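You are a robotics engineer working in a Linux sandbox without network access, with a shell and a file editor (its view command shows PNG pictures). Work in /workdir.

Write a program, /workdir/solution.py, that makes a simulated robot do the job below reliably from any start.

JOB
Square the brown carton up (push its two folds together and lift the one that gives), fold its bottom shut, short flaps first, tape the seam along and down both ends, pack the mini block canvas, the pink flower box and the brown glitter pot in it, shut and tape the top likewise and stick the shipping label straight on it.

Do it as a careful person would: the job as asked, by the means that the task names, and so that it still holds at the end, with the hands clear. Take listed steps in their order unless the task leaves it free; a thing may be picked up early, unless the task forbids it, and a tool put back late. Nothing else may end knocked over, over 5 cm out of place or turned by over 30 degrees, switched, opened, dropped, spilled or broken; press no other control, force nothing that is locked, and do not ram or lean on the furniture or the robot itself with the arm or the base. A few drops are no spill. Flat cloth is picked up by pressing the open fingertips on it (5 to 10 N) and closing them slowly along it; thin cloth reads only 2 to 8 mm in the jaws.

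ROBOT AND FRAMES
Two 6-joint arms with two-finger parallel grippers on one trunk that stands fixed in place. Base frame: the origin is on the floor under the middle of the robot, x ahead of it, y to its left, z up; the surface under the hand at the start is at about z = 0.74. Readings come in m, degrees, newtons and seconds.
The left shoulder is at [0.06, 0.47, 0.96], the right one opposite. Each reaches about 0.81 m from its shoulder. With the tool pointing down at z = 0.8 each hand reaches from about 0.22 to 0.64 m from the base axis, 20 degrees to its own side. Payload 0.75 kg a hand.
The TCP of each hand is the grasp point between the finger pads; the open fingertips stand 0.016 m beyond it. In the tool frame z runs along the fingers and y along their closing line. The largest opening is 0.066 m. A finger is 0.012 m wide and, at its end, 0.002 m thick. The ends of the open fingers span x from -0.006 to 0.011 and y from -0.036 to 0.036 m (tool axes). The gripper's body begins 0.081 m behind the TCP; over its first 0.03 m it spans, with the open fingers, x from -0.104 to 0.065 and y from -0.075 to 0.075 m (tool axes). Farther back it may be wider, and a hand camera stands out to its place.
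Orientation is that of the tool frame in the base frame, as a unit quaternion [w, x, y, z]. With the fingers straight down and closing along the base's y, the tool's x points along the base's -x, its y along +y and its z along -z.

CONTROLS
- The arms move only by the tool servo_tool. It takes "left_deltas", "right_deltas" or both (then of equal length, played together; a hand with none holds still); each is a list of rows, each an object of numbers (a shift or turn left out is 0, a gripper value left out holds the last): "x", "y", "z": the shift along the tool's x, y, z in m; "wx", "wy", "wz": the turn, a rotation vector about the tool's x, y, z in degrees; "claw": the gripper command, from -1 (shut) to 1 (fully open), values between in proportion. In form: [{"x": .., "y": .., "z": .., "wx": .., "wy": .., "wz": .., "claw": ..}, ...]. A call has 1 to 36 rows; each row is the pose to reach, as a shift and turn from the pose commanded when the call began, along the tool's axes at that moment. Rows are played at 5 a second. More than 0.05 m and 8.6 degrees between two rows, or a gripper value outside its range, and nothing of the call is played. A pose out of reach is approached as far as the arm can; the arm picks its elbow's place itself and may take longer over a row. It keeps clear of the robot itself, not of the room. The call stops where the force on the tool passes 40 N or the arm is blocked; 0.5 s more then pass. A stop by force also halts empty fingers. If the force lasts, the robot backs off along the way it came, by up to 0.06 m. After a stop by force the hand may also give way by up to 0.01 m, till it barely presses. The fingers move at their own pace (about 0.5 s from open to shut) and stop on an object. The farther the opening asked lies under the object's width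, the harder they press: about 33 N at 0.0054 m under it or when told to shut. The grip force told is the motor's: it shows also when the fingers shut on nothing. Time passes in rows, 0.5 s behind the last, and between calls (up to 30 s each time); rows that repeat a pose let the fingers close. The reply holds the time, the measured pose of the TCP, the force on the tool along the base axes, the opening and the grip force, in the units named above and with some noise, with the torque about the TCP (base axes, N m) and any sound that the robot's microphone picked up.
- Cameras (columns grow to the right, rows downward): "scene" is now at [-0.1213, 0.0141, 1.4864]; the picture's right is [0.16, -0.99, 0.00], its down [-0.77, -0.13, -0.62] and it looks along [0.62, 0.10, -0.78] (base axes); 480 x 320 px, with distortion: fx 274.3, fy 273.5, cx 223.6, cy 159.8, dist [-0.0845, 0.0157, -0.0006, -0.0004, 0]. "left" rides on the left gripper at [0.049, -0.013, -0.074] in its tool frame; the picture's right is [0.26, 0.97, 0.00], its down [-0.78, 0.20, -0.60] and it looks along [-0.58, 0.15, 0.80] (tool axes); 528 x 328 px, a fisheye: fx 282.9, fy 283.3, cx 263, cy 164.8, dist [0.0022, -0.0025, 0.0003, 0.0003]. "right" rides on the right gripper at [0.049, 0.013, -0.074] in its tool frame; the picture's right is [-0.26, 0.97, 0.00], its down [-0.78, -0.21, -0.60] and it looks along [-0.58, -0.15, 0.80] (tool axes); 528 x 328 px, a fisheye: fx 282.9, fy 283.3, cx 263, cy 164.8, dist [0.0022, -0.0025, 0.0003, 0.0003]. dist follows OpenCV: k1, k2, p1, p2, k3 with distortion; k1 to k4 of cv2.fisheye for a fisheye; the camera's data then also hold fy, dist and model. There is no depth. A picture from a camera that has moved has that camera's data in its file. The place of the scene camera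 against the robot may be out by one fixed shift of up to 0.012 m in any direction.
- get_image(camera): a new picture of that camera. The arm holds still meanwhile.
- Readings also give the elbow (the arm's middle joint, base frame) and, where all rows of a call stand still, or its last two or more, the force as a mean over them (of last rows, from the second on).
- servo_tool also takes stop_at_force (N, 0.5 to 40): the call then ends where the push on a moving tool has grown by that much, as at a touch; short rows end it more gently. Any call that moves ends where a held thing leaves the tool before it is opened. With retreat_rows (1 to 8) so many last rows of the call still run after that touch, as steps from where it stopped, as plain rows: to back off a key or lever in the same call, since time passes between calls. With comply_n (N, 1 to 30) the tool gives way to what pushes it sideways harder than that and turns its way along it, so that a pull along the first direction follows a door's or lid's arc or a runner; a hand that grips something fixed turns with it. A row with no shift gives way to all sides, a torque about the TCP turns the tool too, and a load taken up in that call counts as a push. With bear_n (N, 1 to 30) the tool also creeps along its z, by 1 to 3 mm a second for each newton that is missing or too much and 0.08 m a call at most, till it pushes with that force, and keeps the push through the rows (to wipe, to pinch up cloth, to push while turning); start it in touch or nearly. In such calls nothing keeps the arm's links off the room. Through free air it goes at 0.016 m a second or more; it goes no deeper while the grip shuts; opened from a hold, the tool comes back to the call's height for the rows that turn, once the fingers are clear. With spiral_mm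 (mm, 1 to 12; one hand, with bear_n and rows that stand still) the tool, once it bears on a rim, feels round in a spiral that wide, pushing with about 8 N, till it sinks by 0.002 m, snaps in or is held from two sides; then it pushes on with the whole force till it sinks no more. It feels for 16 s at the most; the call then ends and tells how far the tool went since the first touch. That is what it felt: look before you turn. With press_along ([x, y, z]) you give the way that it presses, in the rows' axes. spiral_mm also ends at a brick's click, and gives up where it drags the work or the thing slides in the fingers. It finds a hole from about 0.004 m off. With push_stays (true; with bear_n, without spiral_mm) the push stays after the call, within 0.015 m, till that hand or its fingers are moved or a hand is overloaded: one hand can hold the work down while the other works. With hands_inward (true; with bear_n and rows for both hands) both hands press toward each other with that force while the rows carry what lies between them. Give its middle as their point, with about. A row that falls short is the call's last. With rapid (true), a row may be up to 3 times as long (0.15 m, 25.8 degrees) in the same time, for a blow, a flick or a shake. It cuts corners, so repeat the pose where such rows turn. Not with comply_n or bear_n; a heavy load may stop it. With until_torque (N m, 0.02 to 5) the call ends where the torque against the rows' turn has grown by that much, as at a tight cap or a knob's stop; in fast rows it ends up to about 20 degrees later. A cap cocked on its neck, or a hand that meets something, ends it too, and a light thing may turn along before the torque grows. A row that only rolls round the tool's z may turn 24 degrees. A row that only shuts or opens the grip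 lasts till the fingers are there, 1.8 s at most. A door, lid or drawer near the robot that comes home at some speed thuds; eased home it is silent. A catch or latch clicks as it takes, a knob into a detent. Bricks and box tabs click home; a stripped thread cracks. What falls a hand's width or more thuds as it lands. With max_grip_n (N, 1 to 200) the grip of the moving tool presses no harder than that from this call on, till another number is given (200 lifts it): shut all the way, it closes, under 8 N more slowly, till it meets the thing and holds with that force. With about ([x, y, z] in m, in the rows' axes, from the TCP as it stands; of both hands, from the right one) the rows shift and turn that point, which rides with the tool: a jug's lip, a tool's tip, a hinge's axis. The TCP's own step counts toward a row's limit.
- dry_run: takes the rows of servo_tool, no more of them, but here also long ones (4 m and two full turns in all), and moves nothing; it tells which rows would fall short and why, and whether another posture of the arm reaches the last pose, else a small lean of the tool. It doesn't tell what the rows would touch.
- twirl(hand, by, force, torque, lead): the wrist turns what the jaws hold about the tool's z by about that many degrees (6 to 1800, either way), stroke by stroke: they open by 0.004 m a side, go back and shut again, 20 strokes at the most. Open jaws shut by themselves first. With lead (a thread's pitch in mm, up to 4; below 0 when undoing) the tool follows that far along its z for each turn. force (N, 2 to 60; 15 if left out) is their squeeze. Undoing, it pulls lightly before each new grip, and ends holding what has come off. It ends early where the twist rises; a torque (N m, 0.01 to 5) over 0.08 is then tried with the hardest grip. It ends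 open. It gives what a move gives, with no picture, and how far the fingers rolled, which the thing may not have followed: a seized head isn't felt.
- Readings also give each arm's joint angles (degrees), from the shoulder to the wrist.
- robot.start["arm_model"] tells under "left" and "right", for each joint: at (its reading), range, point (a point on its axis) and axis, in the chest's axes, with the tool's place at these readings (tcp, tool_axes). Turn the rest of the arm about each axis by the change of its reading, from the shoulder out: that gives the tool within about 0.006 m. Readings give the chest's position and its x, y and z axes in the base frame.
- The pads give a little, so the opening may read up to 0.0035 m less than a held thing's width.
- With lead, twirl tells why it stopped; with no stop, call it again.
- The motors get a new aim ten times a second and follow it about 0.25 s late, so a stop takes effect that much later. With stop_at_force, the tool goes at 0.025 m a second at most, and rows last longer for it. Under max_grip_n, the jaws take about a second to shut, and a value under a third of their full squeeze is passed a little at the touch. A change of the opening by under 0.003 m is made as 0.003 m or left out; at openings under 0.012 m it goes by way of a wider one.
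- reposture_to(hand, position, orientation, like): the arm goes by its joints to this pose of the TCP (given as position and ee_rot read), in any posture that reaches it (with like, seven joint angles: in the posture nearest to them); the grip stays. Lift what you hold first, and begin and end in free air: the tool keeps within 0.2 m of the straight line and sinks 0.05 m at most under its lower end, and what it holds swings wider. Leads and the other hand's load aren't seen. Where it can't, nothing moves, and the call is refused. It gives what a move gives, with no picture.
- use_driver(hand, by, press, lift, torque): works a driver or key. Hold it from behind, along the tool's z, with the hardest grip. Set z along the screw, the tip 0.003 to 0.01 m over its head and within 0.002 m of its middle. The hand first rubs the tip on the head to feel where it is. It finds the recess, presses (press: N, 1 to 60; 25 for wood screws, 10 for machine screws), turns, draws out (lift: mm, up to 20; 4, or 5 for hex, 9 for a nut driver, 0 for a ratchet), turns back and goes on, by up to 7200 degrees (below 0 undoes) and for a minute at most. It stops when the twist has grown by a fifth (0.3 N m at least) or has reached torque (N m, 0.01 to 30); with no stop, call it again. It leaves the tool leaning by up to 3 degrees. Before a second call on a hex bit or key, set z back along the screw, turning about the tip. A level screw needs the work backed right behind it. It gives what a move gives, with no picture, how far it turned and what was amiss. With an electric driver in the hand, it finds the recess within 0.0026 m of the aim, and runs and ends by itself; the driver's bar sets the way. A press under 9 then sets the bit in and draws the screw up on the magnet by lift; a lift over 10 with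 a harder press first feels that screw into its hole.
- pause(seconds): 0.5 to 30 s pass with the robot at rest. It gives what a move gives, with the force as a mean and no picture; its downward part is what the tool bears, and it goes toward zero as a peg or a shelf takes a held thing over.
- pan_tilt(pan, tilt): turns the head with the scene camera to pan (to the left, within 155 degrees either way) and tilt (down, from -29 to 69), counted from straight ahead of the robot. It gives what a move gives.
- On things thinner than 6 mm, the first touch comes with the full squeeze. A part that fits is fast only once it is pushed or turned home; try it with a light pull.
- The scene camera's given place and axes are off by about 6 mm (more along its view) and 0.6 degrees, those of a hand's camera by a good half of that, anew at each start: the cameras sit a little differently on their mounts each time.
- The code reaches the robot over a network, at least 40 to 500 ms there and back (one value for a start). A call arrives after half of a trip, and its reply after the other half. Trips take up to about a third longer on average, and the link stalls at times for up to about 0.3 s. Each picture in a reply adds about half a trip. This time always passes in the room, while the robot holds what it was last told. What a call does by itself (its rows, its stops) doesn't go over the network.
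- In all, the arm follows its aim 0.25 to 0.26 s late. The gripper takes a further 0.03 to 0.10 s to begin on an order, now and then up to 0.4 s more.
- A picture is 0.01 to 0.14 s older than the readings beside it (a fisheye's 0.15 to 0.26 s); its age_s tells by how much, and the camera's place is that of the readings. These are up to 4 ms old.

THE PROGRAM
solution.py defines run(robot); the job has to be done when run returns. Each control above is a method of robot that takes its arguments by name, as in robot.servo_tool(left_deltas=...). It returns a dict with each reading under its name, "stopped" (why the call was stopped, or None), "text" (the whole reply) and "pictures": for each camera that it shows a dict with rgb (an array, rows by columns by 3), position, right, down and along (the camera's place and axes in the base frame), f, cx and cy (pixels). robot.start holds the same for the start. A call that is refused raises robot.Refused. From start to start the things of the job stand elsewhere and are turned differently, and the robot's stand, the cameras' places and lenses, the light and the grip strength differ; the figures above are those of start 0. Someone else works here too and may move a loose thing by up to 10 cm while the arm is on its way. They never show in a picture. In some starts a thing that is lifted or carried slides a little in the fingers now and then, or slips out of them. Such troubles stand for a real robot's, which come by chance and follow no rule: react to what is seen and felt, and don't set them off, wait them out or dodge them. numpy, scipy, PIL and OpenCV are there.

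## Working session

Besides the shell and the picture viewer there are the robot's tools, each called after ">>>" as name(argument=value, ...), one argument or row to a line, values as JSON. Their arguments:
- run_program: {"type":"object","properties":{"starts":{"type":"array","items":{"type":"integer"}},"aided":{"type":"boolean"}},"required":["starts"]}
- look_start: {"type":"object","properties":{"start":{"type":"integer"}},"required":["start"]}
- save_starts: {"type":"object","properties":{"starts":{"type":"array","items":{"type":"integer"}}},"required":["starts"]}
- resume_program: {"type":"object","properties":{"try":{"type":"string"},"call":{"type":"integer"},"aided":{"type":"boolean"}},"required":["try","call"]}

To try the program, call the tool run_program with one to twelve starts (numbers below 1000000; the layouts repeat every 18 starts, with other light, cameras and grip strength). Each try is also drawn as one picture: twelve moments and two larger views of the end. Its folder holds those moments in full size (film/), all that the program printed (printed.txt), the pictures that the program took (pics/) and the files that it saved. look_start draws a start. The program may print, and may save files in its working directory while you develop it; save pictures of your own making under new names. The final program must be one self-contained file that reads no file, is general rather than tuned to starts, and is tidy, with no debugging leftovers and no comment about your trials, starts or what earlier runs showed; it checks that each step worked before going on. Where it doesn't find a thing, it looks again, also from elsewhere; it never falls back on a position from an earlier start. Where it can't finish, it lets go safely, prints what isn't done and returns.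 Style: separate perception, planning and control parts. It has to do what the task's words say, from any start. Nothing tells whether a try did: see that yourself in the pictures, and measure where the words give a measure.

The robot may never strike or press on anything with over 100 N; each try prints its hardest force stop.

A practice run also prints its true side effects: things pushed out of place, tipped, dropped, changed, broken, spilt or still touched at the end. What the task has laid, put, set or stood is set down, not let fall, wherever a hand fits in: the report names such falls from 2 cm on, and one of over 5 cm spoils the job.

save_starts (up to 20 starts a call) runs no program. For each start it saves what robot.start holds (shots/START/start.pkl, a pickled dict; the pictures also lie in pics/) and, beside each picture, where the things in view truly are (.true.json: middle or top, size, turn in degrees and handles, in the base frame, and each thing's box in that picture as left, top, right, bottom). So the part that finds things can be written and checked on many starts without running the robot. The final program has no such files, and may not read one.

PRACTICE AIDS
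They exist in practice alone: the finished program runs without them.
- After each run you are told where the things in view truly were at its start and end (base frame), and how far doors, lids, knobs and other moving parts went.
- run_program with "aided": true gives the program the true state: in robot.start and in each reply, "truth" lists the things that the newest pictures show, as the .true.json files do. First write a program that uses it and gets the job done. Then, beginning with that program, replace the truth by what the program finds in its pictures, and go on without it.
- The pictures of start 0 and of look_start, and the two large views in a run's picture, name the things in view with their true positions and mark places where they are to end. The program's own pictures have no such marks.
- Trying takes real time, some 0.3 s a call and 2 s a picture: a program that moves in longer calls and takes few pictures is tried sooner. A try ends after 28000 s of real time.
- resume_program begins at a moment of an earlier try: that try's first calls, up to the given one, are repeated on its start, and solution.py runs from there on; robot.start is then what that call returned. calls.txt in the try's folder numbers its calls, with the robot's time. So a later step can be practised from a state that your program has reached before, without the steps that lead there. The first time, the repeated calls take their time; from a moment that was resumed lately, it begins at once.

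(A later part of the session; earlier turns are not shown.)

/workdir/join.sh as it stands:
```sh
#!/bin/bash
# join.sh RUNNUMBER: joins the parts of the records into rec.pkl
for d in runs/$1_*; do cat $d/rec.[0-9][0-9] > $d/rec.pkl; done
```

>>> run_program(
  starts=[58,59,60,61,62,63],
  aided=true,
)

```text
start 58: the program ran to its end; ended at 1231 s after 584 calls; force stops 0; side effects: order paste was dropped, not set down; brown glitter pot was let fall 68 cm into its place; picture: runs/127_start58/film.png
truly, at the start (base frame, m): mini block canvas middle [0.368, -0.006, 0.757], turned -172.0 degrees; brown carton inside top [0.435, -0.19, 0.823], turned -90.0 degrees; pink flower box middle [0.5, 0.171, 0.757], turned -3.0 degrees; brown glitter pot middle [0.449, -0.041, 0.76], turned 13.0 degrees; shipping label middle [0.595, 0.075, 0.815], turned -90.0 degrees; brown carton front bottom flap middle [0.389, -0.19, 0.742], turned to 0.0 degrees (shut 90.0, open 0.0); brown carton back bottom flap middle [0.389, -0.35, 0.751], turned to 0.0 degrees (shut 90.0, open 0.0); brown carton left bottom flap middle [0.393, -0.16, 0.748], turned to 0.0 degrees (shut 90.0, open 0.0); brown carton back wall middle [0.485, -0.35, 0.751], turned to 178.0 degrees (shut 90.0, open 0.0); brown carton left wall middle [0.485, -0.16, 0.748], turned to 2.0 degrees (shut 90.0, open 0.0); brown carton front top flap middle [0.581, -0.19, 0.742], turned to 0.0 degrees (shut 90.0, open 0.0); brown carton left top flap middle [0.577, -0.16, 0.748], turned to 0.0 degrees (shut 90.0, open 0.0); brown carton back top flap middle [0.581, -0.35, 0.751], turned to 0.0 degrees (shut 90.0, open 0.0); label feeder middle [0.621, 0.075, 0.777], turned -90.0 degrees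; red tape gun middle [0.514, -0.611, 0.769], turned 10.0 degrees; carton leaflet middle [0.809, -0.27, 0.873], turned -90.0 degrees
truly, at the end (base frame, m): brown carton middle [0.481, -0.199, 0.797], turned -78.0 degrees; pink flower box middle [0.429, -0.213, 0.764], turned 11.0 degrees; brown glitter pot middle [0.175, 0.01, 0.071], turned -168.0 degrees; shipping label middle [0.595, 0.075, 0.815], turned -90.0 degrees; brown carton right top flap middle [0.424, -0.329, 0.89], turned to -0.0 degrees (shut 90.0, open 0.0); brown carton back top flap middle [0.321, -0.239, 0.894], turned to -0.9 degrees (shut 90.0, open 0.0); brown carton right wall middle [0.423, -0.329, 0.797], turned to 87.7 degrees (shut 90.0, open 0.0); brown carton back wall middle [0.322, -0.238, 0.797], turned to 92.3 degrees (shut 90.0, open 0.0); red tape gun middle [0.517, -0.606, 0.769], turned 7.0 degrees; brown carton right bottom flap middle [0.414, -0.289, 0.746], turned to 90.0 degrees (shut 90.0, open 0.0); brown carton front top flap middle [0.481, -0.199, 0.894], turned to -0.3 degrees (shut 90.0, open 0.0); brown carton left top flap middle [0.378, -0.109, 0.89], turned to 0.0 degrees (shut 90.0, open 0.0); label feeder middle [0.621, 0.075, 0.777], turned -90.0 degrees
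truly, parts that move: brown carton front bottom flap turns from 90 (shut) to 0 (open) degrees: 0 at the start, -0.5 to 90.5 on the way, 90.2 at the end; brown carton back bottom flap turns from 90 (shut) to 0 (open) degrees: 0 at the start, -0.8 to 90.5 on the way, 90.3 at the end; brown carton left bottom flap turns from 90 (shut) to 0 (open) degrees: 0 at the start, 0 to 166.2 on the way, 90 at the end; brown carton back wall turns from 90 (shut) to 0 (open) degrees: 178 at the start, 45 to 178 on the way, 92.3 at the end; brown carton left wall turns from 90 (shut) to 0 (open) degrees: 2 at the start, 2 to 135 on the way, 87.7 at the end; brown carton front top flap turns from 90 (shut) to 0 (open) degrees: 0 at the start, -0.3 to 2.2 on the way, -0.3 at the end; brown carton left top flap turns from 90 (shut) to 0 (open) degrees: 0 at the start, 0 to 0 on the way, 0 at the end; brown carton back top flap turns from 90 (shut) to 0 (open) degrees: 0 at the start, -0.9 to 1.5 on the way, -0.9 at the end
trouble: a hand was stopped (stopped in row 1 (right hand): the held 
trouble: the left hand has no room or no reach for the brown glitter 
trouble: the brown glitter pot is nowhere to be seen
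trouble: the brown glitter pot is nowhere to be seen
GAVE UP pack

start 59: the program ran to its end; ended at 1174 s after 658 calls; force stops 0; side effects: none; picture: runs/127_start59/film.png
truly, at the start (base frame, m): brown carton middle [0.394, -0.133, 0.742], turned -96.0 degrees; mini block canvas middle [0.339, 0.051, 0.757], turned -9.0 degrees; brown carton inside top [0.344, -0.128, 0.823], turned -96.0 degrees; pink flower box middle [0.368, 0.184, 0.757], turned 142.0 degrees; brown glitter pot middle [0.496, 0.029, 0.76], turned 166.0 degrees; shipping label middle [0.578, 0.176, 0.815], turned -83.0 degrees; brown carton left bottom flap middle [0.305, -0.094, 0.748], turned to 0.0 degrees (shut 90.0, open 0.0); brown carton front bottom flap middle [0.298, -0.123, 0.742], turned to 0.0 degrees (shut 90.0, open 0.0); brown carton left wall middle [0.397, -0.103, 0.748], turned to 2.0 degrees (shut 90.0, open 0.0); brown carton back bottom flap middle [0.281, -0.282, 0.751], turned to 0.0 degrees (shut 90.0, open 0.0); brown carton back wall middle [0.377, -0.292, 0.751], turned to 178.0 degrees (shut 90.0, open 0.0); brown carton left top flap middle [0.489, -0.113, 0.748], turned to 0.0 degrees (shut 90.0, open 0.0); brown carton front top flap middle [0.489, -0.143, 0.742], turned to 0.0 degrees (shut 90.0, open 0.0); brown carton back top flap middle [0.473, -0.302, 0.751], turned to 0.0 degrees (shut 90.0, open 0.0); label feeder middle [0.604, 0.179, 0.777], turned -83.0 degrees; carton leaflet middle [0.691, -0.123, 0.873], turned -90.0 degrees
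truly, at the end (base frame, m): brown carton middle [0.461, -0.16, 0.797], turned -69.0 degrees; shipping label middle [0.351, -0.2, 0.855], turned -158.0 degrees; red tape gun middle [0.453, -0.482, 0.769], turned 11.0 degrees; brown carton right top flap middle [0.41, -0.26, 0.846], turned to 94.3 degrees (shut 90.0, open 0.0); brown carton right wall middle [0.426, -0.297, 0.797], turned to 87.6 degrees (shut 90.0, open 0.0); brown carton back top flap middle [0.348, -0.211, 0.853], turned to 90.3 degrees (shut 90.0, open 0.0); brown carton back wall middle [0.311, -0.225, 0.797], turned to 92.4 degrees (shut 90.0, open 0.0); brown carton front top flap middle [0.423, -0.175, 0.853], turned to 90.4 degrees (shut 90.0, open 0.0); label feeder middle [0.604, 0.179, 0.777], turned -83.0 degrees; brown carton left top flap middle [0.361, -0.126, 0.846], turned to 94.0 degrees (shut 90.0, open 0.0); brown carton left wall middle [0.345, -0.089, 0.797], turned to 87.6 degrees (shut 90.0, open 0.0)
truly, parts that move: brown carton left bottom flap turns from 90 (shut) to 0 (open) degrees: 0 at the start, 0 to 163.7 on the way, 89.8 at the end; brown carton front bottom flap turns from 90 (shut) to 0 (open) degrees: 0 at the start, 0 to 90.4 on the way, 90 at the end; brown carton left wall turns from 90 (shut) to 0 (open) degrees: 2 at the start, 2 to 135 on the way, 87.6 at the end; brown carton back bottom flap turns from 90 (shut) to 0 (open) degrees: 0 at the start, 0 to 90.4 on the way, 90 at the end; brown carton back wall turns from 90 (shut) to 0 (open) degrees: 178 at the start, 45 to 178 on the way, 92.4 at the end; brown carton left top flap turns from 90 (shut) to 0 (open) degrees: 0 at the start, 0 to 162.4 on the way, 94 at the end; brown carton front top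 flap turns from 90 (shut) to 0 (open) degrees: 0 at the start, -0.3 to 90.4 on the way, 90.4 at the end; brown carton back top flap turns from 90 (shut) to 0 (open) degrees: 0 at the start, -1.9 to 90.4 on the way, 90.3 at the end

start 60: the program ran to its end; ended at 1106 s after 583 calls; force stops 5, the hardest at 40 N; side effects: none; picture: runs/127_start60/film.png
truly, at the start (base frame, m): brown carton middle [0.375, -0.004, 0.742], turned -90.0 degrees; mini block canvas middle [0.35, 0.185, 0.757], turned 127.0 degrees; brown carton inside top [0.326, -0.004, 0.823], turned -90.0 degrees; pink flower box middle [0.322, 0.303, 0.757], turned -160.0 degrees; brown glitter pot middle [0.572, 0.075, 0.76], turned 75.0 degrees; shipping label middle [0.581, 0.219, 0.815], turned -87.0 degrees; label feeder middle [0.607, 0.22, 0.777], turned -87.0 degrees; brown carton left bottom flap middle [0.283, 0.026, 0.748], turned to 0.0 degrees (shut 90.0, open 0.0); brown carton front bottom flap middle [0.279, -0.004, 0.742], turned to 0.0 degrees (shut 90.0, open 0.0); brown carton left wall middle [0.375, 0.026, 0.748], turned to 2.0 degrees (shut 90.0, open 0.0); brown carton back bottom flap middle [0.28, -0.164, 0.751], turned to 0.0 degrees (shut 90.0, open 0.0); brown carton back wall middle [0.377, -0.164, 0.751], turned to 178.0 degrees (shut 90.0, open 0.0); brown carton left top flap middle [0.468, 0.027, 0.748], turned to 0.0 degrees (shut 90.0, open 0.0); brown carton front top flap middle [0.472, -0.003, 0.742], turned to 0.0 degrees (shut 90.0, open 0.0); brown carton back top flap middle [0.473, -0.163, 0.751], turned to 0.0 degrees (shut 90.0, open 0.0)
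truly, at the end (base frame, m): brown carton middle [0.503, -0.229, 0.797], turned -92.0 degrees; mini block canvas middle [0.37, -0.223, 0.765], turned -4.0 degrees; brown glitter pot middle [0.446, -0.229, 0.801], turned 179.0 degrees; shipping label middle [0.581, 0.219, 0.815], turned -87.0 degrees; brown carton right top flap middle [0.418, -0.338, 0.89], turned to 1.5 degrees (shut 90.0, open 0.0); brown carton right wall middle [0.417, -0.339, 0.797], turned to 89.2 degrees (shut 90.0, open 0.0); brown carton back top flap middle [0.342, -0.226, 0.894], turned to 4.4 degrees (shut 90.0, open 0.0); red tape gun middle [0.486, -0.488, 0.769], turned -11.0 degrees; brown carton back wall middle [0.339, -0.226, 0.797], turned to 90.8 degrees (shut 90.0, open 0.0); brown carton front top flap middle [0.503, -0.229, 0.894], turned to -0.5 degrees (shut 90.0, open 0.0); label feeder middle [0.607, 0.22, 0.777], turned -87.0 degrees; brown carton back bottom flap middle [0.38, -0.227, 0.742], turned to 90.2 degrees (shut 90.0, open 0.0); brown carton front bottom flap middle [0.462, -0.228, 0.742], turned to 90.2 degrees (shut 90.0, open 0.0); brown carton left top flap middle [0.425, -0.117, 0.89], turned to 1.5 degrees (shut 90.0, open 0.0)
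truly, parts that move: brown carton left bottom flap turns from 90 (shut) to 0 (open) degrees: 0 at the start, 0 to 169.1 on the way, 89.9 at the end; brown carton front bottom flap turns from 90 (shut) to 0 (open) degrees: 0 at the start, 0 to 90.7 on the way, 90.2 at the end; brown carton left wall turns from 90 (shut) to 0 (open) degrees: 2 at the start, 2 to 135 on the way, 89.2 at the end; brown carton back bottom flap turns from 90 (shut) to 0 (open) degrees: 0 at the start, -0.3 to 90.7 on the way, 90.2 at the end; brown carton back wall turns from 90 (shut) to 0 (open) degrees: 178 at the start, 45 to 178 on the way, 90.8 at the end; brown carton left top flap turns from 90 (shut) to 0 (open) degrees: 0 at the start, 0 to 1.9 on the way, 1.5 at the end; brown carton front top flap turns from 90 (shut) to 0 (open) degrees: 0 at the start, -9 to 1.5 on the way, -0.5 at the end; brown carton back top flap turns from 90 (shut) to 0 (open) degrees: 0 at the start, 0 to 18 on the way, 4.4 at the end
trouble: the tape does not stick
trouble: a hand was stopped (stopped in row 9 (left hand): the force 
trouble: a hand was stopped (stopped in row 9 (left hand): the force 
trouble: a hand was stopped (stopped in row 9 (left hand): the force 
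trouble: a hand was stopped (stopped in row 9 (left hand): the force 
GAVE UP fold_short_flaps

start 61: the program ran to its end; ended at 1658 s after 821 calls; force stops 0; side effects: none; picture: runs/127_start61/film.png
truly, at the start (base frame, m): mini block canvas middle [0.516, 0.05, 0.757], turned -101.0 degrees; brown carton inside top [0.386, -0.116, 0.823], turned -97.0 degrees; pink flower box middle [0.45, 0.194, 0.757], turned 22.0 degrees; brown glitter pot middle [0.358, 0.074, 0.76], turned -139.0 degrees; shipping label middle [0.584, 0.172, 0.815], turned -79.0 degrees; brown carton front bottom flap middle [0.34, -0.11, 0.742], turned to 0.0 degrees (shut 90.0, open 0.0); brown carton left bottom flap middle [0.347, -0.081, 0.748], turned to 0.0 degrees (shut 90.0, open 0.0); brown carton back bottom flap middle [0.319, -0.269, 0.751], turned to 0.0 degrees (shut 90.0, open 0.0); brown carton left wall middle [0.439, -0.093, 0.748], turned to 2.0 degrees (shut 90.0, open 0.0); brown carton back wall middle [0.414, -0.281, 0.751], turned to 178.0 degrees (shut 90.0, open 0.0); brown carton left top flap middle [0.531, -0.105, 0.748], turned to 0.0 degrees (shut 90.0, open 0.0); brown carton front top flap middle [0.531, -0.135, 0.742], turned to 0.0 degrees (shut 90.0, open 0.0); brown carton back top flap middle [0.51, -0.294, 0.751], turned to 0.0 degrees (shut 90.0, open 0.0); label feeder middle [0.61, 0.177, 0.777], turned -79.0 degrees
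truly, at the end (base frame, m): brown carton middle [0.464, -0.156, 0.797], turned -68.0 degrees; shipping label middle [0.357, -0.196, 0.855], turned -157.0 degrees; red tape gun middle [0.482, -0.492, 0.769], turned 2.0 degrees; brown carton right top flap middle [0.414, -0.256, 0.844], turned to 97.0 degrees (shut 90.0, open 0.0); brown carton right wall middle [0.43, -0.293, 0.797], turned to 87.6 degrees (shut 90.0, open 0.0); brown carton back top flap middle [0.352, -0.207, 0.853], turned to 90.4 degrees (shut 90.0, open 0.0); brown carton back wall middle [0.315, -0.222, 0.797], turned to 92.4 degrees (shut 90.0, open 0.0); brown carton front top flap middle [0.426, -0.171, 0.853], turned to 90.4 degrees (shut 90.0, open 0.0); label feeder middle [0.61, 0.177, 0.777], turned -79.0 degrees; brown carton left top flap middle [0.365, -0.122, 0.845], turned to 95.7 degrees (shut 90.0, open 0.0); brown carton left wall middle [0.348, -0.085, 0.797], turned to 87.6 degrees (shut 90.0, open 0.0)
truly, parts that move: brown carton front bottom flap turns from 90 (shut) to 0 (open) degrees: 0 at the start, 0 to 90.5 on the way, 90 at the end; brown carton left bottom flap turns from 90 (shut) to 0 (open) degrees: 0 at the start, 0 to 159.8 on the way, 89.8 at the end; brown carton back bottom flap turns from 90 (shut) to 0 (open) degrees: 0 at the start, 0 to 90.4 on the way, 90 at the end; brown carton left wall turns from 90 (shut) to 0 (open) degrees: 2 at the start, 2 to 135 on the way, 87.6 at the end; brown carton back wall turns from 90 (shut) to 0 (open) degrees: 178 at the start, 45 to 178 on the way, 92.4 at the end; brown carton left top flap turns from 90 (shut) to 0 (open) degrees: 0 at the start, 0 to 164.3 on the way, 95.7 at the end; brown carton front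 top flap turns from 90 (shut) to 0 (open) degrees: 0 at the start, -0.6 to 90.4 on the way, 90.4 at the end; brown carton back top flap turns from 90 (shut) to 0 (open) degrees: 0 at the start, -1.8 to 90.5 on the way, 90.4 at the end
trouble: a hand was stopped (stopped in row 7 (right hand): the held 
trouble: the hands have no room or no reach for it
trouble: the tape gun has slipped in the hand

start 62: the program ran to its end; ended at 1417 s after 820 calls; force stops 0; side effects: none; picture: runs/127_start62/film.png
truly, at the start (base frame, m): brown carton middle [0.398, -0.131, 0.742], turned -56.0 degrees; mini block canvas middle [0.378, 0.075, 0.757], turned 105.0 degrees; brown carton inside top [0.357, -0.159, 0.823], turned -56.0 degrees; pink flower box middle [0.366, 0.199, 0.757], turned 122.0 degrees; brown glitter pot middle [0.486, 0.058, 0.76], turned -24.0 degrees; shipping label middle [0.595, 0.144, 0.815], turned -64.0 degrees; brown carton left bottom flap middle [0.305, -0.158, 0.748], turned to 0.0 degrees (shut 90.0, open 0.0); brown carton front bottom flap middle [0.318, -0.185, 0.742], turned to 0.0 degrees (shut 90.0, open 0.0); brown carton left wall middle [0.382, -0.106, 0.748], turned to 2.0 degrees (shut 90.0, open 0.0); brown carton left top flap middle [0.458, -0.055, 0.748], turned to 0.0 degrees (shut 90.0, open 0.0); brown carton back bottom flap middle [0.407, -0.318, 0.751], turned to 0.0 degrees (shut 90.0, open 0.0); brown carton front top flap middle [0.478, -0.078, 0.742], turned to 0.0 degrees (shut 90.0, open 0.0); brown carton back wall middle [0.487, -0.264, 0.751], turned to 178.0 degrees (shut 90.0, open 0.0); label feeder middle [0.618, 0.155, 0.777], turned -64.0 degrees; brown carton back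 top flap middle [0.567, -0.211, 0.751], turned to 0.0 degrees (shut 90.0, open 0.0)
truly, at the end (base frame, m): brown carton middle [0.465, -0.153, 0.797], turned -68.0 degrees; shipping label middle [0.358, -0.193, 0.855], turned -160.0 degrees; red tape gun middle [0.467, -0.477, 0.769], turned 6.0 degrees; brown carton right top flap middle [0.417, -0.254, 0.846], turned to 94.8 degrees (shut 90.0, open 0.0); brown carton right wall middle [0.433, -0.291, 0.797], turned to 87.6 degrees (shut 90.0, open 0.0); brown carton back top flap middle [0.354, -0.206, 0.853], turned to 90.3 degrees (shut 90.0, open 0.0); brown carton back wall middle [0.317, -0.221, 0.797], turned to 92.4 degrees (shut 90.0, open 0.0); brown carton front top flap middle [0.428, -0.169, 0.853], turned to 90.4 degrees (shut 90.0, open 0.0); brown carton left top flap middle [0.365, -0.121, 0.845], turned to 95.7 degrees (shut 90.0, open 0.0); label feeder middle [0.618, 0.155, 0.777], turned -64.0 degrees; brown carton left wall middle [0.348, -0.084, 0.797], turned to 87.6 degrees (shut 90.0, open 0.0)
truly, parts that move: brown carton left bottom flap turns from 90 (shut) to 0 (open) degrees: 0 at the start, 0 to 166.2 on the way, 89.7 at the end; brown carton front bottom flap turns from 90 (shut) to 0 (open) degrees: 0 at the start, -0.5 to 90.5 on the way, 90 at the end; brown carton left wall turns from 90 (shut) to 0 (open) degrees: 2 at the start, 2 to 135 on the way, 87.6 at the end; brown carton left top flap turns from 90 (shut) to 0 (open) degrees: 0 at the start, 0 to 164.7 on the way, 95.7 at the end; brown carton back bottom flap turns from 90 (shut) to 0 (open) degrees: 0 at the start, -1.5 to 90.4 on the way, 90.1 at the end; brown carton front top flap turns from 90 (shut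) to 0 (open) degrees: 0 at the start, -2.3 to 90.4 on the way, 90.4 at the end; brown carton back wall turns from 90 (shut) to 0 (open) degrees: 178 at the start, 45 to 178 on the way, 92.4 at the end; brown carton back top flap turns from 90 (shut) to 0 (open) degrees: 0 at the start, -1.8 to 90.4 on the way, 90.3 at the end
trouble: the tape gun has slipped in the hand
trouble: the tape gun has slipped in the hand

start 63: the program ran to its end; ended at 1170 s after 644 calls; force stops 0; side effects: none; picture: runs/127_start63/film.png
truly, at the start (base frame, m): brown carton middle [0.435, -0.09, 0.742], turned -90.0 degrees; mini block canvas middle [0.35, 0.1, 0.757], turned -87.0 degrees; brown carton inside top [0.385, -0.09, 0.823], turned -90.0 degrees; pink flower box middle [0.408, 0.21, 0.757], turned -159.0 degrees; brown glitter pot middle [0.517, 0.065, 0.76], turned 143.0 degrees; shipping label middle [0.545, 0.175, 0.815], turned -90.0 degrees; label feeder middle [0.571, 0.175, 0.777], turned -90.0 degrees; brown carton left bottom flap middle [0.343, -0.06, 0.748], turned to 0.0 degrees (shut 90.0, open 0.0); brown carton front bottom flap middle [0.339, -0.09, 0.742], turned to 0.0 degrees (shut 90.0, open 0.0); brown carton left wall middle [0.435, -0.06, 0.748], turned to 2.0 degrees (shut 90.0, open 0.0); brown carton back bottom flap middle [0.339, -0.25, 0.751], turned to 0.0 degrees (shut 90.0, open 0.0); brown carton back wall middle [0.435, -0.25, 0.751], turned to 178.0 degrees (shut 90.0, open 0.0); brown carton left top flap middle [0.527, -0.06, 0.748], turned to 0.0 degrees (shut 90.0, open 0.0); brown carton front top flap middle [0.531, -0.09, 0.742], turned to 0.0 degrees (shut 90.0, open 0.0); brown carton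 back top flap middle [0.531, -0.25, 0.751], turned to 0.0 degrees (shut 90.0, open 0.0)
truly, at the end (base frame, m): brown carton middle [0.462, -0.158, 0.797], turned -69.0 degrees; shipping label middle [0.351, -0.201, 0.855], turned -157.0 degrees; red tape gun middle [0.464, -0.51, 0.769], turned 9.0 degrees; brown carton right top flap middle [0.412, -0.258, 0.845], turned to 95.3 degrees (shut 90.0, open 0.0); brown carton right wall middle [0.428, -0.295, 0.797], turned to 87.7 degrees (shut 90.0, open 0.0); brown carton back top flap middle [0.35, -0.209, 0.853], turned to 90.4 degrees (shut 90.0, open 0.0); brown carton back wall middle [0.312, -0.224, 0.797], turned to 92.3 degrees (shut 90.0, open 0.0); label feeder middle [0.571, 0.175, 0.777], turned -90.0 degrees; brown carton front top flap middle [0.424, -0.173, 0.853], turned to 90.4 degrees (shut 90.0, open 0.0); brown carton left top flap middle [0.362, -0.124, 0.845], turned to 95.2 degrees (shut 90.0, open 0.0); brown carton left wall middle [0.346, -0.087, 0.797], turned to 87.7 degrees (shut 90.0, open 0.0)
truly, parts that move: brown carton left bottom flap turns from 90 (shut) to 0 (open) degrees: 0 at the start, 0 to 166.8 on the way, 89.8 at the end; brown carton front bottom flap turns from 90 (shut) to 0 (open) degrees: 0 at the start, -0.3 to 90.5 on the way, 90 at the end; brown carton left wall turns from 90 (shut) to 0 (open) degrees: 2 at the start, 2 to 135 on the way, 87.7 at the end; brown carton back bottom flap turns from 90 (shut) to 0 (open) degrees: 0 at the start, -1.3 to 90.4 on the way, 90.1 at the end; brown carton back wall turns from 90 (shut) to 0 (open) degrees: 178 at the start, 45 to 178 on the way, 92.3 at the end; brown carton left top flap turns from 90 (shut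) to 0 (open) degrees: 0 at the start, 0 to 162.8 on the way, 95.2 at the end; brown carton front top flap turns from 90 (shut) to 0 (open) degrees: 0 at the start, -1.1 to 90.4 on the way, 90.4 at the end; brown carton back top flap turns from 90 (shut) to 0 (open) degrees: 0 at the start, -1.8 to 90.4 on the way, 90.4 at the end
```

```bash
cd /workdir; ./join.sh 127; sed -n '/== pack_pot/,$p' runs/127_start58/log.txt | cut -c1-200; echo; sed -n '/== pack_canvas/,$p' runs/127_start60/log.txt | cut -c1-170 | head -70
```

```text
== pack_pot t=914 n=442
   see n=443 carton [ 0.393 -0.186] 97 s0.84 err[-4.  4.  2.] 0 tilt0 bBf=90 bw=92 lw=88 rBf=90 rw=88
   see n=444 er pot [0.42  0.271] -320 s0.68 err[-6. -5.  0.] 0
   see n=446 er pot* [0.42  0.279] -320 s0.88 err[-6.  3.  0.] 0
   see n=456 er pot [0.33  0.008] 0 s0.74 err[-4. -0.  0.] 0
   choose 0.43 [np.float64(15.0), 12] 0s
   see n=458 er pot* [0.322 0.008] 0 s0.70 err[-12.   0.   0.] 0
   !! call 463 STOP stopped in row 1 (right hand): the held thing left the tool; the commanded pose is now the measured one
TROUBLE n=463 t=955 a hand was stopped (stopped in row 1 (right hand): the held thing left the tool; the commanded pose is now the measured one)
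   see n=470 carton [ 0.393 -0.186] 97 s0.84 err[-5.  4.  2.] 0 tilt0 bw=92 fBf=90 lw=88 rBf=90 rw=88
   recovered n=470
   see n=471 carton [ 0.393 -0.185] 97 s0.84 err[-5.  4.  2.] -0 tilt0 bw=92 fBf=90 lw=88 rBf=90 rw=88
   inside {'teal': 39, 'pink': 46, 'orange': 10}
   see n=475 er pot [ 0.331 -0.032] 0 s0.09 err[-16.  22.  10.] 0 MISS
   see n=476 er pot [0.558 0.034] 0 s0.20 err[211.  88.  10.] 0 MISS
   see n=478 er pot* [ 0.336 -0.03 ] 0 s0.56 err[-11.  24.  10.] 0
   see n=480 er pot [ 0.331 -0.031] 0 s0.09 err[-16.  23.  10.] 0 MISS
   see n=481 er pot [0.558 0.034] 0 s0.20 err[211.  88.  10.] 0 MISS
   see n=483 er pot* [ 0.336 -0.03 ] 0 s0.54 err[-11.  24.  10.] 0
   see n=486 er pot* [ 0.336 -0.036] 0 s0.70 err[-11.  18.  10.] 0
   see n=493 er pot [ 0.33  -0.062] 0 s0.10 err[-39.  -2.  10.] 0 MISS
   see n=494 er pot [0.558 0.034] 0 s0.20 err[189.  94.  10.] 0 MISS
   see n=496 er pot* [ 0.363 -0.044] 0 s0.62 err[-6. 16. 10.] 0
   see n=499 er pot* [ 0.365 -0.041] 0 s0.78 err[-4. 19. 10.] 0
   see n=506 er pot [ 0.374 -0.07 ] 0 s0.08 err[32.  9. 11.] 0 MISS
   see n=507 er pot [0.557 0.035] 0 s0.19 err[215. 114.  11.] 0 MISS
   see n=509 er pot* [ 0.336 -0.063] 0 s0.62 err[-6. 16. 11.] 0
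TROUBLE n=510 t=1059 the left hand has no room or no reach for the brown glitter pot
   see n=511 carton [ 0.395 -0.202] 99 s0.83 err[-4.  4.  2.] -0 tilt0 bBf=90 bw=92 fBf=90 rBf=90 rw=88
   recovered n=511
   see n=512 carton [ 0.395 -0.202] 99 s0.83 err[-4.  3.  2.] 0 tilt0 bBf=90 bw=92 fBf=90 rBf=90 rw=88
   inside {'teal': 38, 'pink': 46, 'orange': 9}
   see n=516 er pot [ 0.373 -0.073] 0 s0.08 err[31.  6. 11.] 0 MISS
   see n=517 er pot [0.558 0.035] 0 s0.20 err[216. 114.  11.] 0 MISS
   see n=519 er pot* [ 0.336 -0.061] 0 s0.63 err[-6. 18. 11.] 0
   see n=521 er pot [ 0.4   -0.081] 0 s0.07 err[58. -2. 11.] 0 MISS
   see n=522 er pot [0.558 0.035] 0 s0.20 err[216. 114.  11.] 0 MISS
   see n=524 er pot* [ 0.336 -0.062] 0 s0.63 err[-6. 17. 11.] 0
   see n=527 er pot* [ 0.337 -0.06 ] 0 s0.74 err[-5. 19. 11.] 0
   see n=534 er pot [ 0.3   -0.075] 0 s0.13 err[-10.  24.   6.] 0 MISS
   see n=535 er pot [0.557 0.034] 0 s0.20 err[247. 133.   6.] 0 MISS
   see n=537 er pot* [ 0.306 -0.082] 0 s0.71 err[-4. 17.  6.] 0
   see n=540 er pot* [ 0.303 -0.069] 0 s0.80 err[-7. 30.  6.] 0
   see n=547 er pot [ 0.187 -0.017] 0 s0.16 err[ 12. -27. 699.] 0 MISS
   see n=548 er pot [0.557 0.035] 0 s0.19 err[382.  25. 699.] 0 MISS
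   see n=550 er pot* [ 0.461 -0.045] 0 s0.21 err[286. -55. 699.] 0 MISS
   see n=553 er pot* [ 0.477 -0.081] 0 s0.22 MISS
   see n=556 er pot* [0.259 0.103] 0 s0.22 err[ 84.  93. 699.] 0 MISS
   see n=560 er pot* [ 0.457 -0.017] 0 s0.19 MISS
TROUBLE n=562 t=1182 the brown glitter pot is nowhere to be seen
   see n=563 carton [ 0.396 -0.215] 102 s0.84 err[-4.  4.  2.] -1 tilt0 bBf=90 bw=92 fBf=90 rBf=90 rw=88
   recovered n=563
   see n=564 carton [ 0.396 -0.215] 102 s0.83 err[-5.  4.  2.] -1 tilt0 bBf=90 bw=92 fBf=90 rBf=90 rw=88
   inside {'teal': 35, 'pink': 45, 'orange': 10}
   see n=568 er pot [0.181 0.023] 0 s0.16 MISS
   see n=569 er pot [0.559 0.033] 0 s0.20 MISS
   see n=571 er pot* [ 0.461 -0.045] 0 s0.21 err[286. -55. 699.] 0 MISS
   see n=574 er pot* [ 0.471 -0.087] 0 s0.19 MISS
   see n=577 er pot* [ 0.463 -0.079] 0 s0.19 err[288. -89. 699.] 0 MISS
   see n=581 er pot* [ 0.459 -0.015] 0 s0.19 MISS
TROUBLE n=583 t=1230 the brown glitter pot is nowhere to be seen
   see n=584 carton [ 0.396 -0.215] 102 s0.84 err[-5.  4.  2.] -1 tilt0 bBf=90 bw=92 fBf=90 rBf=90 rw=88
   recovered n=584
GAVE UP the brown glitter pot is nowhere to be seen

== pack_canvas t=754 n=415
   see n=416 carton [ 0.384 -0.183] 97 s0.88 err[-1.  5.  2.] 0 tilt0 bBf=91 btf=7 bw=91 lw=89 rBf=96 rw=89
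   see n=417 er box [0.319 0.303] -68 s0.58 err[-3.  0.  0.] 2
   see n=418 er pot [0.568 0.078] 0 s0.76 err[-4.  3.  0.] 0
   see n=419 canvas [0.458 0.239] -240 s0.80 err[-2.  1.  0.] 1
   see n=421 canvas* [0.458 0.241] -240 s0.87 err[-2.  3.  0.] 1
   see n=431 canvas [0.336 0.016] -180 s0.70 err[1. 3. 0.] 1
   choose 0.87 [180, 12] 0s
   see n=433 canvas* [0.333 0.015] -180 s0.72 err[-2.  2.  0.] 1
   see n=439 carton [ 0.383 -0.183] 97 s0.61 err[-2.  5.  2.] -0 tilt0 btf=7 bw=91 fBf=90 lBf=94 lw=89 rBf=96 rw=89
   see n=446 carton [ 0.382 -0.186] 96 s0.77 err[-1.  5.  2.] 0 tilt0 bw=91 fBf=90 lBf=93 lw=89 rBf=94 rw=89
   inside {'teal': 40, 'pink': 3, 'orange': 7}
== pack_box t=817 n=449
   see n=450 carton [ 0.382 -0.186] 96 s0.88 err[-0.  5.  2.] 0 tilt0 bBf=90 bw=91 rBf=94 rw=89
   see n=451 er pot [0.568 0.078] 0 s0.76 err[-4.  3.  0.] 0
   see n=452 er box [0.319 0.303] -69 s0.57 err[-3.  0.  0.] 1
   see n=454 er box* [0.321 0.305] -69 s0.81 err[-1.  2.  0.] 1
   see n=464 er box [0.333 0.014] 1 s0.42 err[-1.  2.  0.] 2
   choose 1.0 [0, 12] 0s
   see n=466 er box* [0.332 0.013] -0 s0.69 err[-2.  1.  0.] 1
   see n=472 carton [ 0.381 -0.186] 95 s0.62 err[-2.  5.  2.] -0 tilt0 bBf=90 bw=91 fBf=90 lBf=93 lw=89 rBf=94 rw=89
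   see n=479 carton [ 0.379 -0.187] 96 s0.78 err[-1.  4.  2.] 0 tilt0 bBf=90 bw=91 lBf=92 lw=89 rBf=93 rw=89
   inside {'teal': 41, 'pink': 52, 'orange': 16}
== pack_pot t=881 n=482
   see n=483 carton [ 0.379 -0.186] 96 s0.86 err[-0.  5.  2.] 0 tilt0 bBf=90 bw=91 rBf=93 rw=89
   see n=484 er pot [0.568 0.078] 0 s0.76 err[-4.  3.  0.] 0
   see n=486 er pot* [0.571 0.08 ] 0 s0.85 err[-1.  5.  0.] 0
   see n=496 er pot [0.334 0.016] -330 s0.79 err[-1.  2.  0.] 0
   choose 0.62 [np.float64(345.0), 12] 0s
   see n=498 er pot* [0.333 0.015] -330 s0.68 err[-2.  1.  0.] 0
   see n=504 carton [ 0.378 -0.186] 96 s0.63 err[-1.  5.  2.] -0 tilt0 bw=91 fBf=90 lBf=92 lw=89 rBf=93 rw=89
   see n=511 carton [ 0.376 -0.187] 96 s0.78 err[-1.  4.  2.] 0 tilt0 bw=91 fBf=90 lBf=92 lw=89 rBf=92 rw=89
   inside {'teal': 40, 'pink': 25, 'orange': 41}
== fold_short_flaps2 t=940 n=514
   see n=515 carton [ 0.376 -0.187] 96 s0.88 err[-1.  5.  2.] 0 tilt0 bBf=90 bw=91 rBf=92 rw=89
   see n=516 carton [ 0.376 -0.187] 96 s0.88 err[-1.  5.  2.] 0 tilt0 bBf=90 bw=91 rBf=92 rw=89
   see n=519 carton [ 0.376 -0.187] 96 s0.80 err[-1.  5.  2.] 0 tilt0 bBf=90 bw=91 lBf=92 lw=89 rBf=92 rw=89
   !! call 523 STOP stopped in row 9 (left hand): the force on the tool passed its limit at 40 N (the readings are from after the 
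TROUBLE n=523 t=961 a hand was stopped (stopped in row 9 (left hand): the force on the tool passed its limit at 40 N (the readings are from after the stop); the commanded
   see n=527 carton [ 0.394 -0.207] 91 s0.86 err[-0.  5.  2.] 0 tilt0 bBf=90 bw=91 rBf=90 rw=89
   recovered n=527
   see n=528 carton [ 0.394 -0.207] 91 s0.86 err[-0.  5.  2.] -0 tilt0 bBf=90 bw=91 rBf=90 rw=89
   see n=529 carton [ 0.394 -0.207] 91 s0.86 err[-0.  5.  2.] -0 tilt0 bBf=90 bw=91 rBf=90 rw=89
   !! call 530 STOP short
   see n=533 carton [ 0.394 -0.207] 92 s0.78 err[-1.  5.  2.] 0 tilt0 bw=91 lBf=90 lw=89 rBf=90 rw=89
   !! call 537 STOP stopped in row 9 (left hand): the force on the tool passed its limit at 40 N (the readings are from after the 
TROUBLE n=537 t=996 a hand was stopped (stopped in row 9 (left hand): the force on the tool passed its limit at 40 N (the readings are from after the stop); the commanded
   see n=541 carton [ 0.412 -0.226] 87 s0.81 err[0. 4. 2.] -0 tilt0 bBf=90 bw=91 fBf=90 rBf=90 rw=89
   recovered n=541
   see n=542 carton [ 0.412 -0.226] 87 s0.81 err[0. 4. 2.] 0 tilt0 bBf=90 bw=91 fBf=90 rBf=90 rw=89
   see n=543 carton [ 0.412 -0.226] 87 s0.81 err[0. 4. 2.] 0 tilt0 bBf=90 bw=91 fBf=90 rBf=90 rw=89
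   hug top suit1.0 0.67 [ 0.385 -0.185] 98 [6, 10] 1s
   see n=544 carton [ 0.412 -0.226] 87 s0.81 err[0. 4. 2.] 0 tilt0 bBf=90 bw=91 fBf=90 rBf=90 rw=89
   see n=547 carton [ 0.412 -0.227] 88 s0.78 err[0. 4. 2.] 0 tilt0 bw=91 lBf=90 lw=89 rBf=90 rw=89
   recognised n=558 top [ 0.386 -0.183] 97 a90 err[-1.  5.  2.] 0 tilt0 bBf=90 bw=91 lw=89 rBf=90 rw=89
   see n=559 carton [ 0.386 -0.183] 97 s0.87 err[-1.  5.  2.] 0 tilt0 bBf=90 bw=91 lw=89 rBf=90 rw=89
   see n=562 carton [ 0.386 -0.183] 97 s0.79 err[-1.  5.  2.] 0 tilt0 bBf=90 bw=91 lBf=90 lw=89 rBf=90 rw=89
   !! call 566 STOP stopped in row 9 (left hand): the force on the tool passed its limit at 40 N (the readings are from after the 
TROUBLE n=566 t=1061 a hand was stopped (stopped in row 9 (left hand): the force on the tool passed its limit at 40 N (the readings are from after the stop); the commande
   see n=570 carton [ 0.404 -0.203] 93 s0.86 err[-0.  5.  2.] 0 tilt0 bBf=90 bw=91 fBf=90 rBf=90 rw=89
   recovered n=570
   see n=571 carton [ 0.404 -0.203] 93 s0.86 err[-0.  5.  2.] 0 tilt0 bBf=90 bw=91 fBf=90 rBf=90 rw=89
   see n=572 carton [ 0.404 -0.203] 93 s0.86 err[-0.  5.  2.] 0 tilt0 bBf=90 bw=91 fBf=90 rBf=90 rw=89
   see n=575 carton [ 0.404 -0.203] 93 s0.79 err[-0.  5.  2.] 0 tilt0 bBf=90 bw=91 lBf=90 lw=89 rBf=90 rw=89
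   !! call 579 STOP stopped in row 9 (left hand): the force on the tool passed its limit at 40 N (the readings are from after the 
TROUBLE n=579 t=1093 a hand was stopped (stopped in row 9 (left hand): the force on the tool passed its limit at 40 N (the readings are from after the stop); the commande
   see n=583 carton [ 0.421 -0.223] 89 s0.80 err[-0.  5.  2.] 0 tilt0 bBf=90 bw=91 fBf=90 rBf=90 rw=89
   recovered n=583
GAVE UP a hand was stopped (stopped in row 9 (left hand): the force on the tool passed its limit at 40 N (the readings are from after the stop); the commanded pose is now
```

```bash
cd /workdir && grep -n "^def \|^[A-Z_]* = \|^class " src/ways.py | cut -c1-150; sed -n '/^def grasp_of/,/^def clearing/p' src/ways.py | head -150
```

```text
8:def dragging(thing, goal, lean, spots):
28:def at_fold(hand, fold, yaw, inward, z, lean, wider=0.0):
35:def squaring(flat, spot, goal, lifts=(0.0, 0.0), gape=0.0):
66:def unhooking(pose, yaw):
75:NEXT_UP = {"back": "bottom", "bottom": "front", "front": "top"}
77:GRIPS = {"bottom": (0.035, 0), "front": (0, 0.033), "top": (0.03, 0.04)}
80:def hugging(carton, goal, left_pitch=6, right_pitch=13):
109:def righting(carton):
113:def at_tails(carton, hand, far, high):
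119:def over_opening(carton):
124:def on_flap(out, hinge, angle, radius, off):
130:def pushing_flap(out, hinge, angle, radius, lean, off=0.002, force=0.0):
137:def flap_force(angle):
141:def counter_force(angle):
146:def folding_short(carton, hand):
172:def pinching(carton, side, gap, z):
178:def creasing(carton, side):
189:def folding_long(carton):
213:def folding(carton):
217:def holding_shut(carton, z, force=0.0):
222:def holding_corner(carton, z, force=0.0):
227:def pressing_shut(carton):
232:def pressing_corner(carton):
236:def grasp_of(item, turn, lean, tilt=0.0):
243:def before(grasp, back=0.1):
248:def picking(hand, item, *how):
254:def carrying(hand, item, goal, *how):
261:STOWING_LEAN = 12
263:BEDS = {"mini block canvas": (24, 0.012), "pink flower box": (-14, 0.012), "brown glitter pot": (-14, 0.044)}
266:def stowing(carton, item, aside=0.0):
285:def holding_gun(held, gun):
291:def taking_gun(gun):
297:def rolling(carton, held, s, z, tilt, along=0.0, up=0.0, n=0.0, twist=0.0):
308:ROLLED = END + 0.012  # where the roller is when it touches an end wall
309:MOST_PRY = 18
310:TAPE_WAY = {  # arguments for rolling
325:def descent(tilt):
331:def taping(carton, slip, tilt=26):
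338:def sealing(carton):
343:def laying_down(gun, slide, droop, turn):
351:LABEL_BITES = 0.016, 0.011, 0.006, 0.001
354:def taking_label(label, skew, bite=LABEL_BITES[0]):
363:def label_on(carton):
368:def labelling(label, skew=0):
395:ITEMS = tuple(Item.SIZES)
399:FOLDING = Site(list(itertools.product((0.385, 0.4), (-0.185, -0.17), (98, 95, 101))), [folding])
400:TAPING = Site(list(itertools.product((0.382,), (-0.205, -0.192, -0.218), (113, 110, 116))), [folding_long, sealing])
401:LYING = Site(list(itertools.product((0.42, 0.405), (-0.185, -0.17, -0.155), (94, 90, 98))), [righting])
402:PACKING = Site(FOLDING.places, [lambda carton, name=name: stowing(carton, Item(ZERO, 0, name)) for name in ITEMS[:2]])
403:LABELLING = Site(TAPING.places + FOLDING.places, [lambda carton: labelling(label_on(carton))])
404:OUT_OF_THE_WAY = [(apart((x, y), (0.36, 0.14)), vec(x, y, TABLE), yaw) for x in (0.34, 0.38, 0.42, 0.46)
406:RELAY_ROOM = [Block.spanning((0.28, -0.04, TABLE), (0.40, 0.07, 1.0))]
407:WORK_ROOM = [Block.spanning((0.25, -0.32, TABLE), (0.55, -0.015, 1.0)),
411:def nearness(blocks, others):
416:def moved(old, new):
421:def leeway(item, swept, hand):
426:def clearing(planner, flat, items):
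455:def suitability(planner, carton, site):
459:def away_from(item):
467:def best_hug(planner, carton, up, site):
476:def grasp_options(item, turns=(0, 180)):
482:def moving(planner, hand, item, places):
501:def relays(planner, item):
def grasp_of(item, turn, lean, tilt=0.0):
    """The fingers astride an item, leaning along it and tilted across it about their tips."""
    yaw, z = item.yaw + turn, max(0.0265, item.size[2] - 0.004) + 0.003 * ramp(abs(tilt), 8, 16)
    tilting = rot(heading(yaw), tilt)
    return Pose(item.p + Z * (z - 0.013) + tilting @ Z * 0.013, tilting @ tool(yaw, lean), OPEN)


def before(grasp, back=0.1):
    """Where the hand's camera has a clear view of what the hand is about to take."""
    return shifted(grasp, grasp.R @ vec(0.025, 0, -back))


def picking(hand, item, *how):
    grasp = grasp_of(item, *how)
    above = shifted(grasp, unit(Z - grasp.R[:, 1] * grasp.R[2, 1]) * 0.035)
    return [leg(**{hand: before(grasp)}), leg(**{hand: above}, hold=1), leg(**{hand: grasp}, step=0.01, hold=1)]


def carrying(hand, item, goal, *how):
    """From the grasp of an item to where it stands as goal."""
    start, end = (grasp_of(place, *how)._replace(gap=None) for place in (item, goal))
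    return [leg(**{hand: shifted(start, Z * 0.048)}, step=0.015), leg(**{hand: shifted(end, Z * 0.048)}),
            leg(**{hand: [shifted(end, Z * 0.012), end]}, step=0.012, hold=2)]


STOWING_LEAN = 12
# Each item's tilt across the carton, which sets it beside the middle with the hand in the middle; and the height of its bed.
BEDS = {"mini block canvas": (24, 0.012), "pink flower box": (-14, 0.012), "brown glitter pot": (-14, 0.044)}


def stowing(carton, item, aside=0.0):
    """The right hand lowers an item between the standing flaps.

    The hand's rail only just fits between them, so the hand sways to bring first its lower end in and then the other one.
    """
    tilt, bed = BEDS[item.name]
    R, across = rot(carton.along, tilt) @ tool(carton.yaw, STOWING_LEAN), np.cross(carton.along, Z)
    rest = bed + (grasp_of(item, 0, 0).p - item.p)[2] * cos(tilt) + item.size[1] / 2 * sin(abs(tilt)) - LID
    first, second = (LEGS + 0.006 - 0.075 * (cos(tilt) + end * sin(abs(tilt))) for end in (-1, 1))

    def pose(z, sway=0.0):
        return Pose(carton.at(-0.004, 0.0875 * R[:, 2] @ across + sway * np.sign(tilt) + aside, z), R)

    return [leg(right=pose(LEGS + 0.06, 0.004), hold=2),
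            leg(right=[pose(LEGS + 0.025, 0.004), pose(first + 0.012, -0.007), pose(first - 0.01, -0.007),
                       pose(second + 0.012, 0.009), pose(second - 0.01, 0.009)], step=0.007),
            leg(right=pose(rest + 0.012), step=0.01), leg(right=pose(rest), step=0.005, hold=2)]


def holding_gun(held, gun):
    """The pose of the hand that has the gun so in its fingers, for the gun to be in that place."""
    R = gun.R @ held.R.T
    return Pose(gun.p - R @ held.p, R)


def taking_gun(gun):
    grasp = holding_gun(Gun.held(), gun)._replace(gap=0.053)
    return [leg(right=before(grasp, 0.12)._replace(gap=OPEN)), leg(right=shifted(grasp, Z * 0.045), hold=1),
            leg(right=grasp, step=0.012, hold=2)]


def rolling(carton, held, s, z, tilt, along=0.0, up=0.0, n=0.0, twist=0.0):
    """The gun's roller at s along the seam, n across it and z above the lid, its handle raised by tilt, pushing along and up.

    A twist about the vertical keeps the gun's side plate off the carton's edge.
    """
    level = np.column_stack([-carton.along, Z, np.cross(Z, carton.along)])
    R = rot(Z, twist) @ level @ rot(Z, -tilt)
    pose = holding_gun(held, Gun(carton.at(s, n, LID + z) - R @ Gun.ROLLER, R))
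    return pose._replace(push=carton.along * along + Z * up)


ROLLED = END + 0.012  # where the roller is when it touches an end wall
MOST_PRY = 18
TAPE_WAY = {  # arguments for rolling
    "hover": [(-0.15, 0.06, 70), (-0.085, 0.035, 70)],
    "come": [(-0.16, 0.03, 74, 0, 0, 0, -3), (-0.15, -0.053, 77, 0, 0, -0.003, -6)],
    "touch": [(-ROLLED, -0.053, 77, force, 0, -0.003, -6) for force in (0, 6)],
    "insist": [(-ROLLED, -0.053, 78, 7, 0, -0.003, twist) for twist in (-7, -10)],
    "climb": [(-ROLLED, z, 77, 6, 1.5, n, twist)
              for z, n, twist in ((-0.05, -0.004, -6), (-0.042, -0.005, -6), (-0.03, -0.007, -4), (-0.018, -0.008, -2))],
    "mount": [(-ROLLED, -0.005, 74, 5, 3, -0.008), (-ROLLED, 0.022, 72, 0, 3, -0.005), (-0.108, 0.022, 68, 1, 0, -0.002),
              (-0.106, 0.012, 68, 1, -7, -0.001), (-0.062, 0.012, 68, 2, -7, -0.001)],
    "cross": [(0.02, 0.012, 60, 2, -7), (0.085, 0.012, 50, 2, -6)],
    "round": [(0.108, 0.012, 45, 2, -5), (0.112, 0.013, 45, 2, -1), (0.138, 0.01, 40, 1)],
    "cut": [(ROLLED, z, tilt, -7, 0, 0.005) for z, tilt in ((-0.052, 36), (-0.05, 44), (-0.048, 50), (-0.044, 56))],
    "leave": [(0.155, -0.04, 45, 0, 0, -0.006), (0.17, 0.04, 70, 0, 0, -0.006), (0.05, 0.1, 70), (-0.12, 0.06, 65)]}


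def descent(tilt):
    """The way down the left end. The lower the gun's handle is, the harder the jaws can press its roller on."""
    return [(0.14, -0.016, tilt + 4, 0, 0, 0.003), (ROLLED, -0.018, tilt, 0, 0, 0.003),
            *((ROLLED, z, tilt, -5, 0, 0.004) for z in (-0.018, -0.018, -0.021, -0.029, -0.037, -0.045, -0.052))]


def taping(carton, slip, tilt=26):
    """The gun's whole way. It goes down the left end twice, the second time with the jaws pried."""
    *coming, cut, leave = TAPE_WAY.values()
    ways = [(way, 0) for way in coming] + [(descent(tilt), 0), (descent(tilt), MOST_PRY), (cut, 0), (leave, 0)]
    return [leg(right=[rolling(carton, Gun.held(*slip, pry), *place) for place in way]) for way, pry in ways]


def sealing(carton):
    """What the hands have to reach while the seam is taped."""
    return [leg(left=[holding_shut(carton, 0), holding_corner(carton, 0)])] + taping(carton, ZERO)


def laying_down(gun, slide, droop, turn):
    """The gun is set down; if its nose has sunk, that touches first and the table raises it."""
    pose = holding_gun(Gun.held(slide, 0, turn), gun)
    rise = 0.2 * sin(max(0.0, droop))
    return [leg(right=shifted(pose, Z * (rise + 0.05))), leg(right=shifted(pose, Z * (rise + 0.015)), step=0.015),
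            leg(right=pose, step=0.006, hold=2)]


LABEL_BITES = 0.016, 0.011, 0.006, 0.001


def taking_label(label, skew, bite=LABEL_BITES[0]):
    """The left hand's fingers go above and below the free end of the label, at skew to it, and then draw it off its feeder."""
    def pose(inward, z=0.0, gap=None):
        return tip_at(label.at((inward - Label.HALF[0], 0, z)), tool(label.yaw + skew, 74, 90), SHUT_TIP, gap)

    return [leg(left=pose(-0.05, 0.05, 0.025)), leg(left=pose(-0.02), hold=1), leg(left=pose(bite), step=0.008, hold=2),
            leg(left=[pose(0, 0.005), pose(-0.03, 0.01), pose(-0.09, 0.02), pose(-0.1, 0.1)], step=0.008)]


def label_on(carton):
    """The label in its place, lengthwise on the near long flap."""
    return Label(carton.at(0, -0.03, LID), carton.yaw)


def labelling(label, skew=0):
    """The left hand lays the label down, far end first; the right hand holds it while the left one lets go, and presses it on."""
    def laying(s, z, lean, gap=None):
        return tip_at(label.at((s, 0, z)), tool(label.yaw + 180 + skew, lean, 90), SHUT_TIP, gap)

    def holding(s, z, force=0.0):
        return tip_at(label.at((s, 0, z + 0.004)), tool(label.yaw - 30, 26, -30), OPEN_TIP, 0.04, -Z * force)

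    def dabbing(s, z, force=0.0):
        return tip_at(label.at((s, 0, z)), tool(label.yaw, 5), OPEN_TIP, 0.04, -Z * force)

    return [leg(laying(0.05, 0.11, 70), holding(-0.1, 0.1)),
            leg(left=[laying(0.033, 0.07, 70), laying(0.033, 0.055, 70), laying(0.038, 0.04, 70), laying(0.042, 0.025, 68),
                      laying(0.044, 0.012, 65)], step=0.008, hold=1),
            leg(right=holding(-0.045, 0.05)), leg(right=[holding(-0.04, 0.004), holding(-0.04, -0.001, 9)], step=0.008, hold=2),
            leg(left=[laying(0.044, 0.012, 65, 0.012)] * 3 + [laying(0.075, 0.012, 65), laying(0.12, 0.06, 65)], step=0.008),
            leg(laying(0.2, 0.12, 65), holding(-0.04, 0.03)),
            *(leg(right=[dabbing(s, 0.014), dabbing(s, 0.004), *[dabbing(s, -0.001, 6)] * 3, dabbing(s, 0.014)], step=0.008)
```

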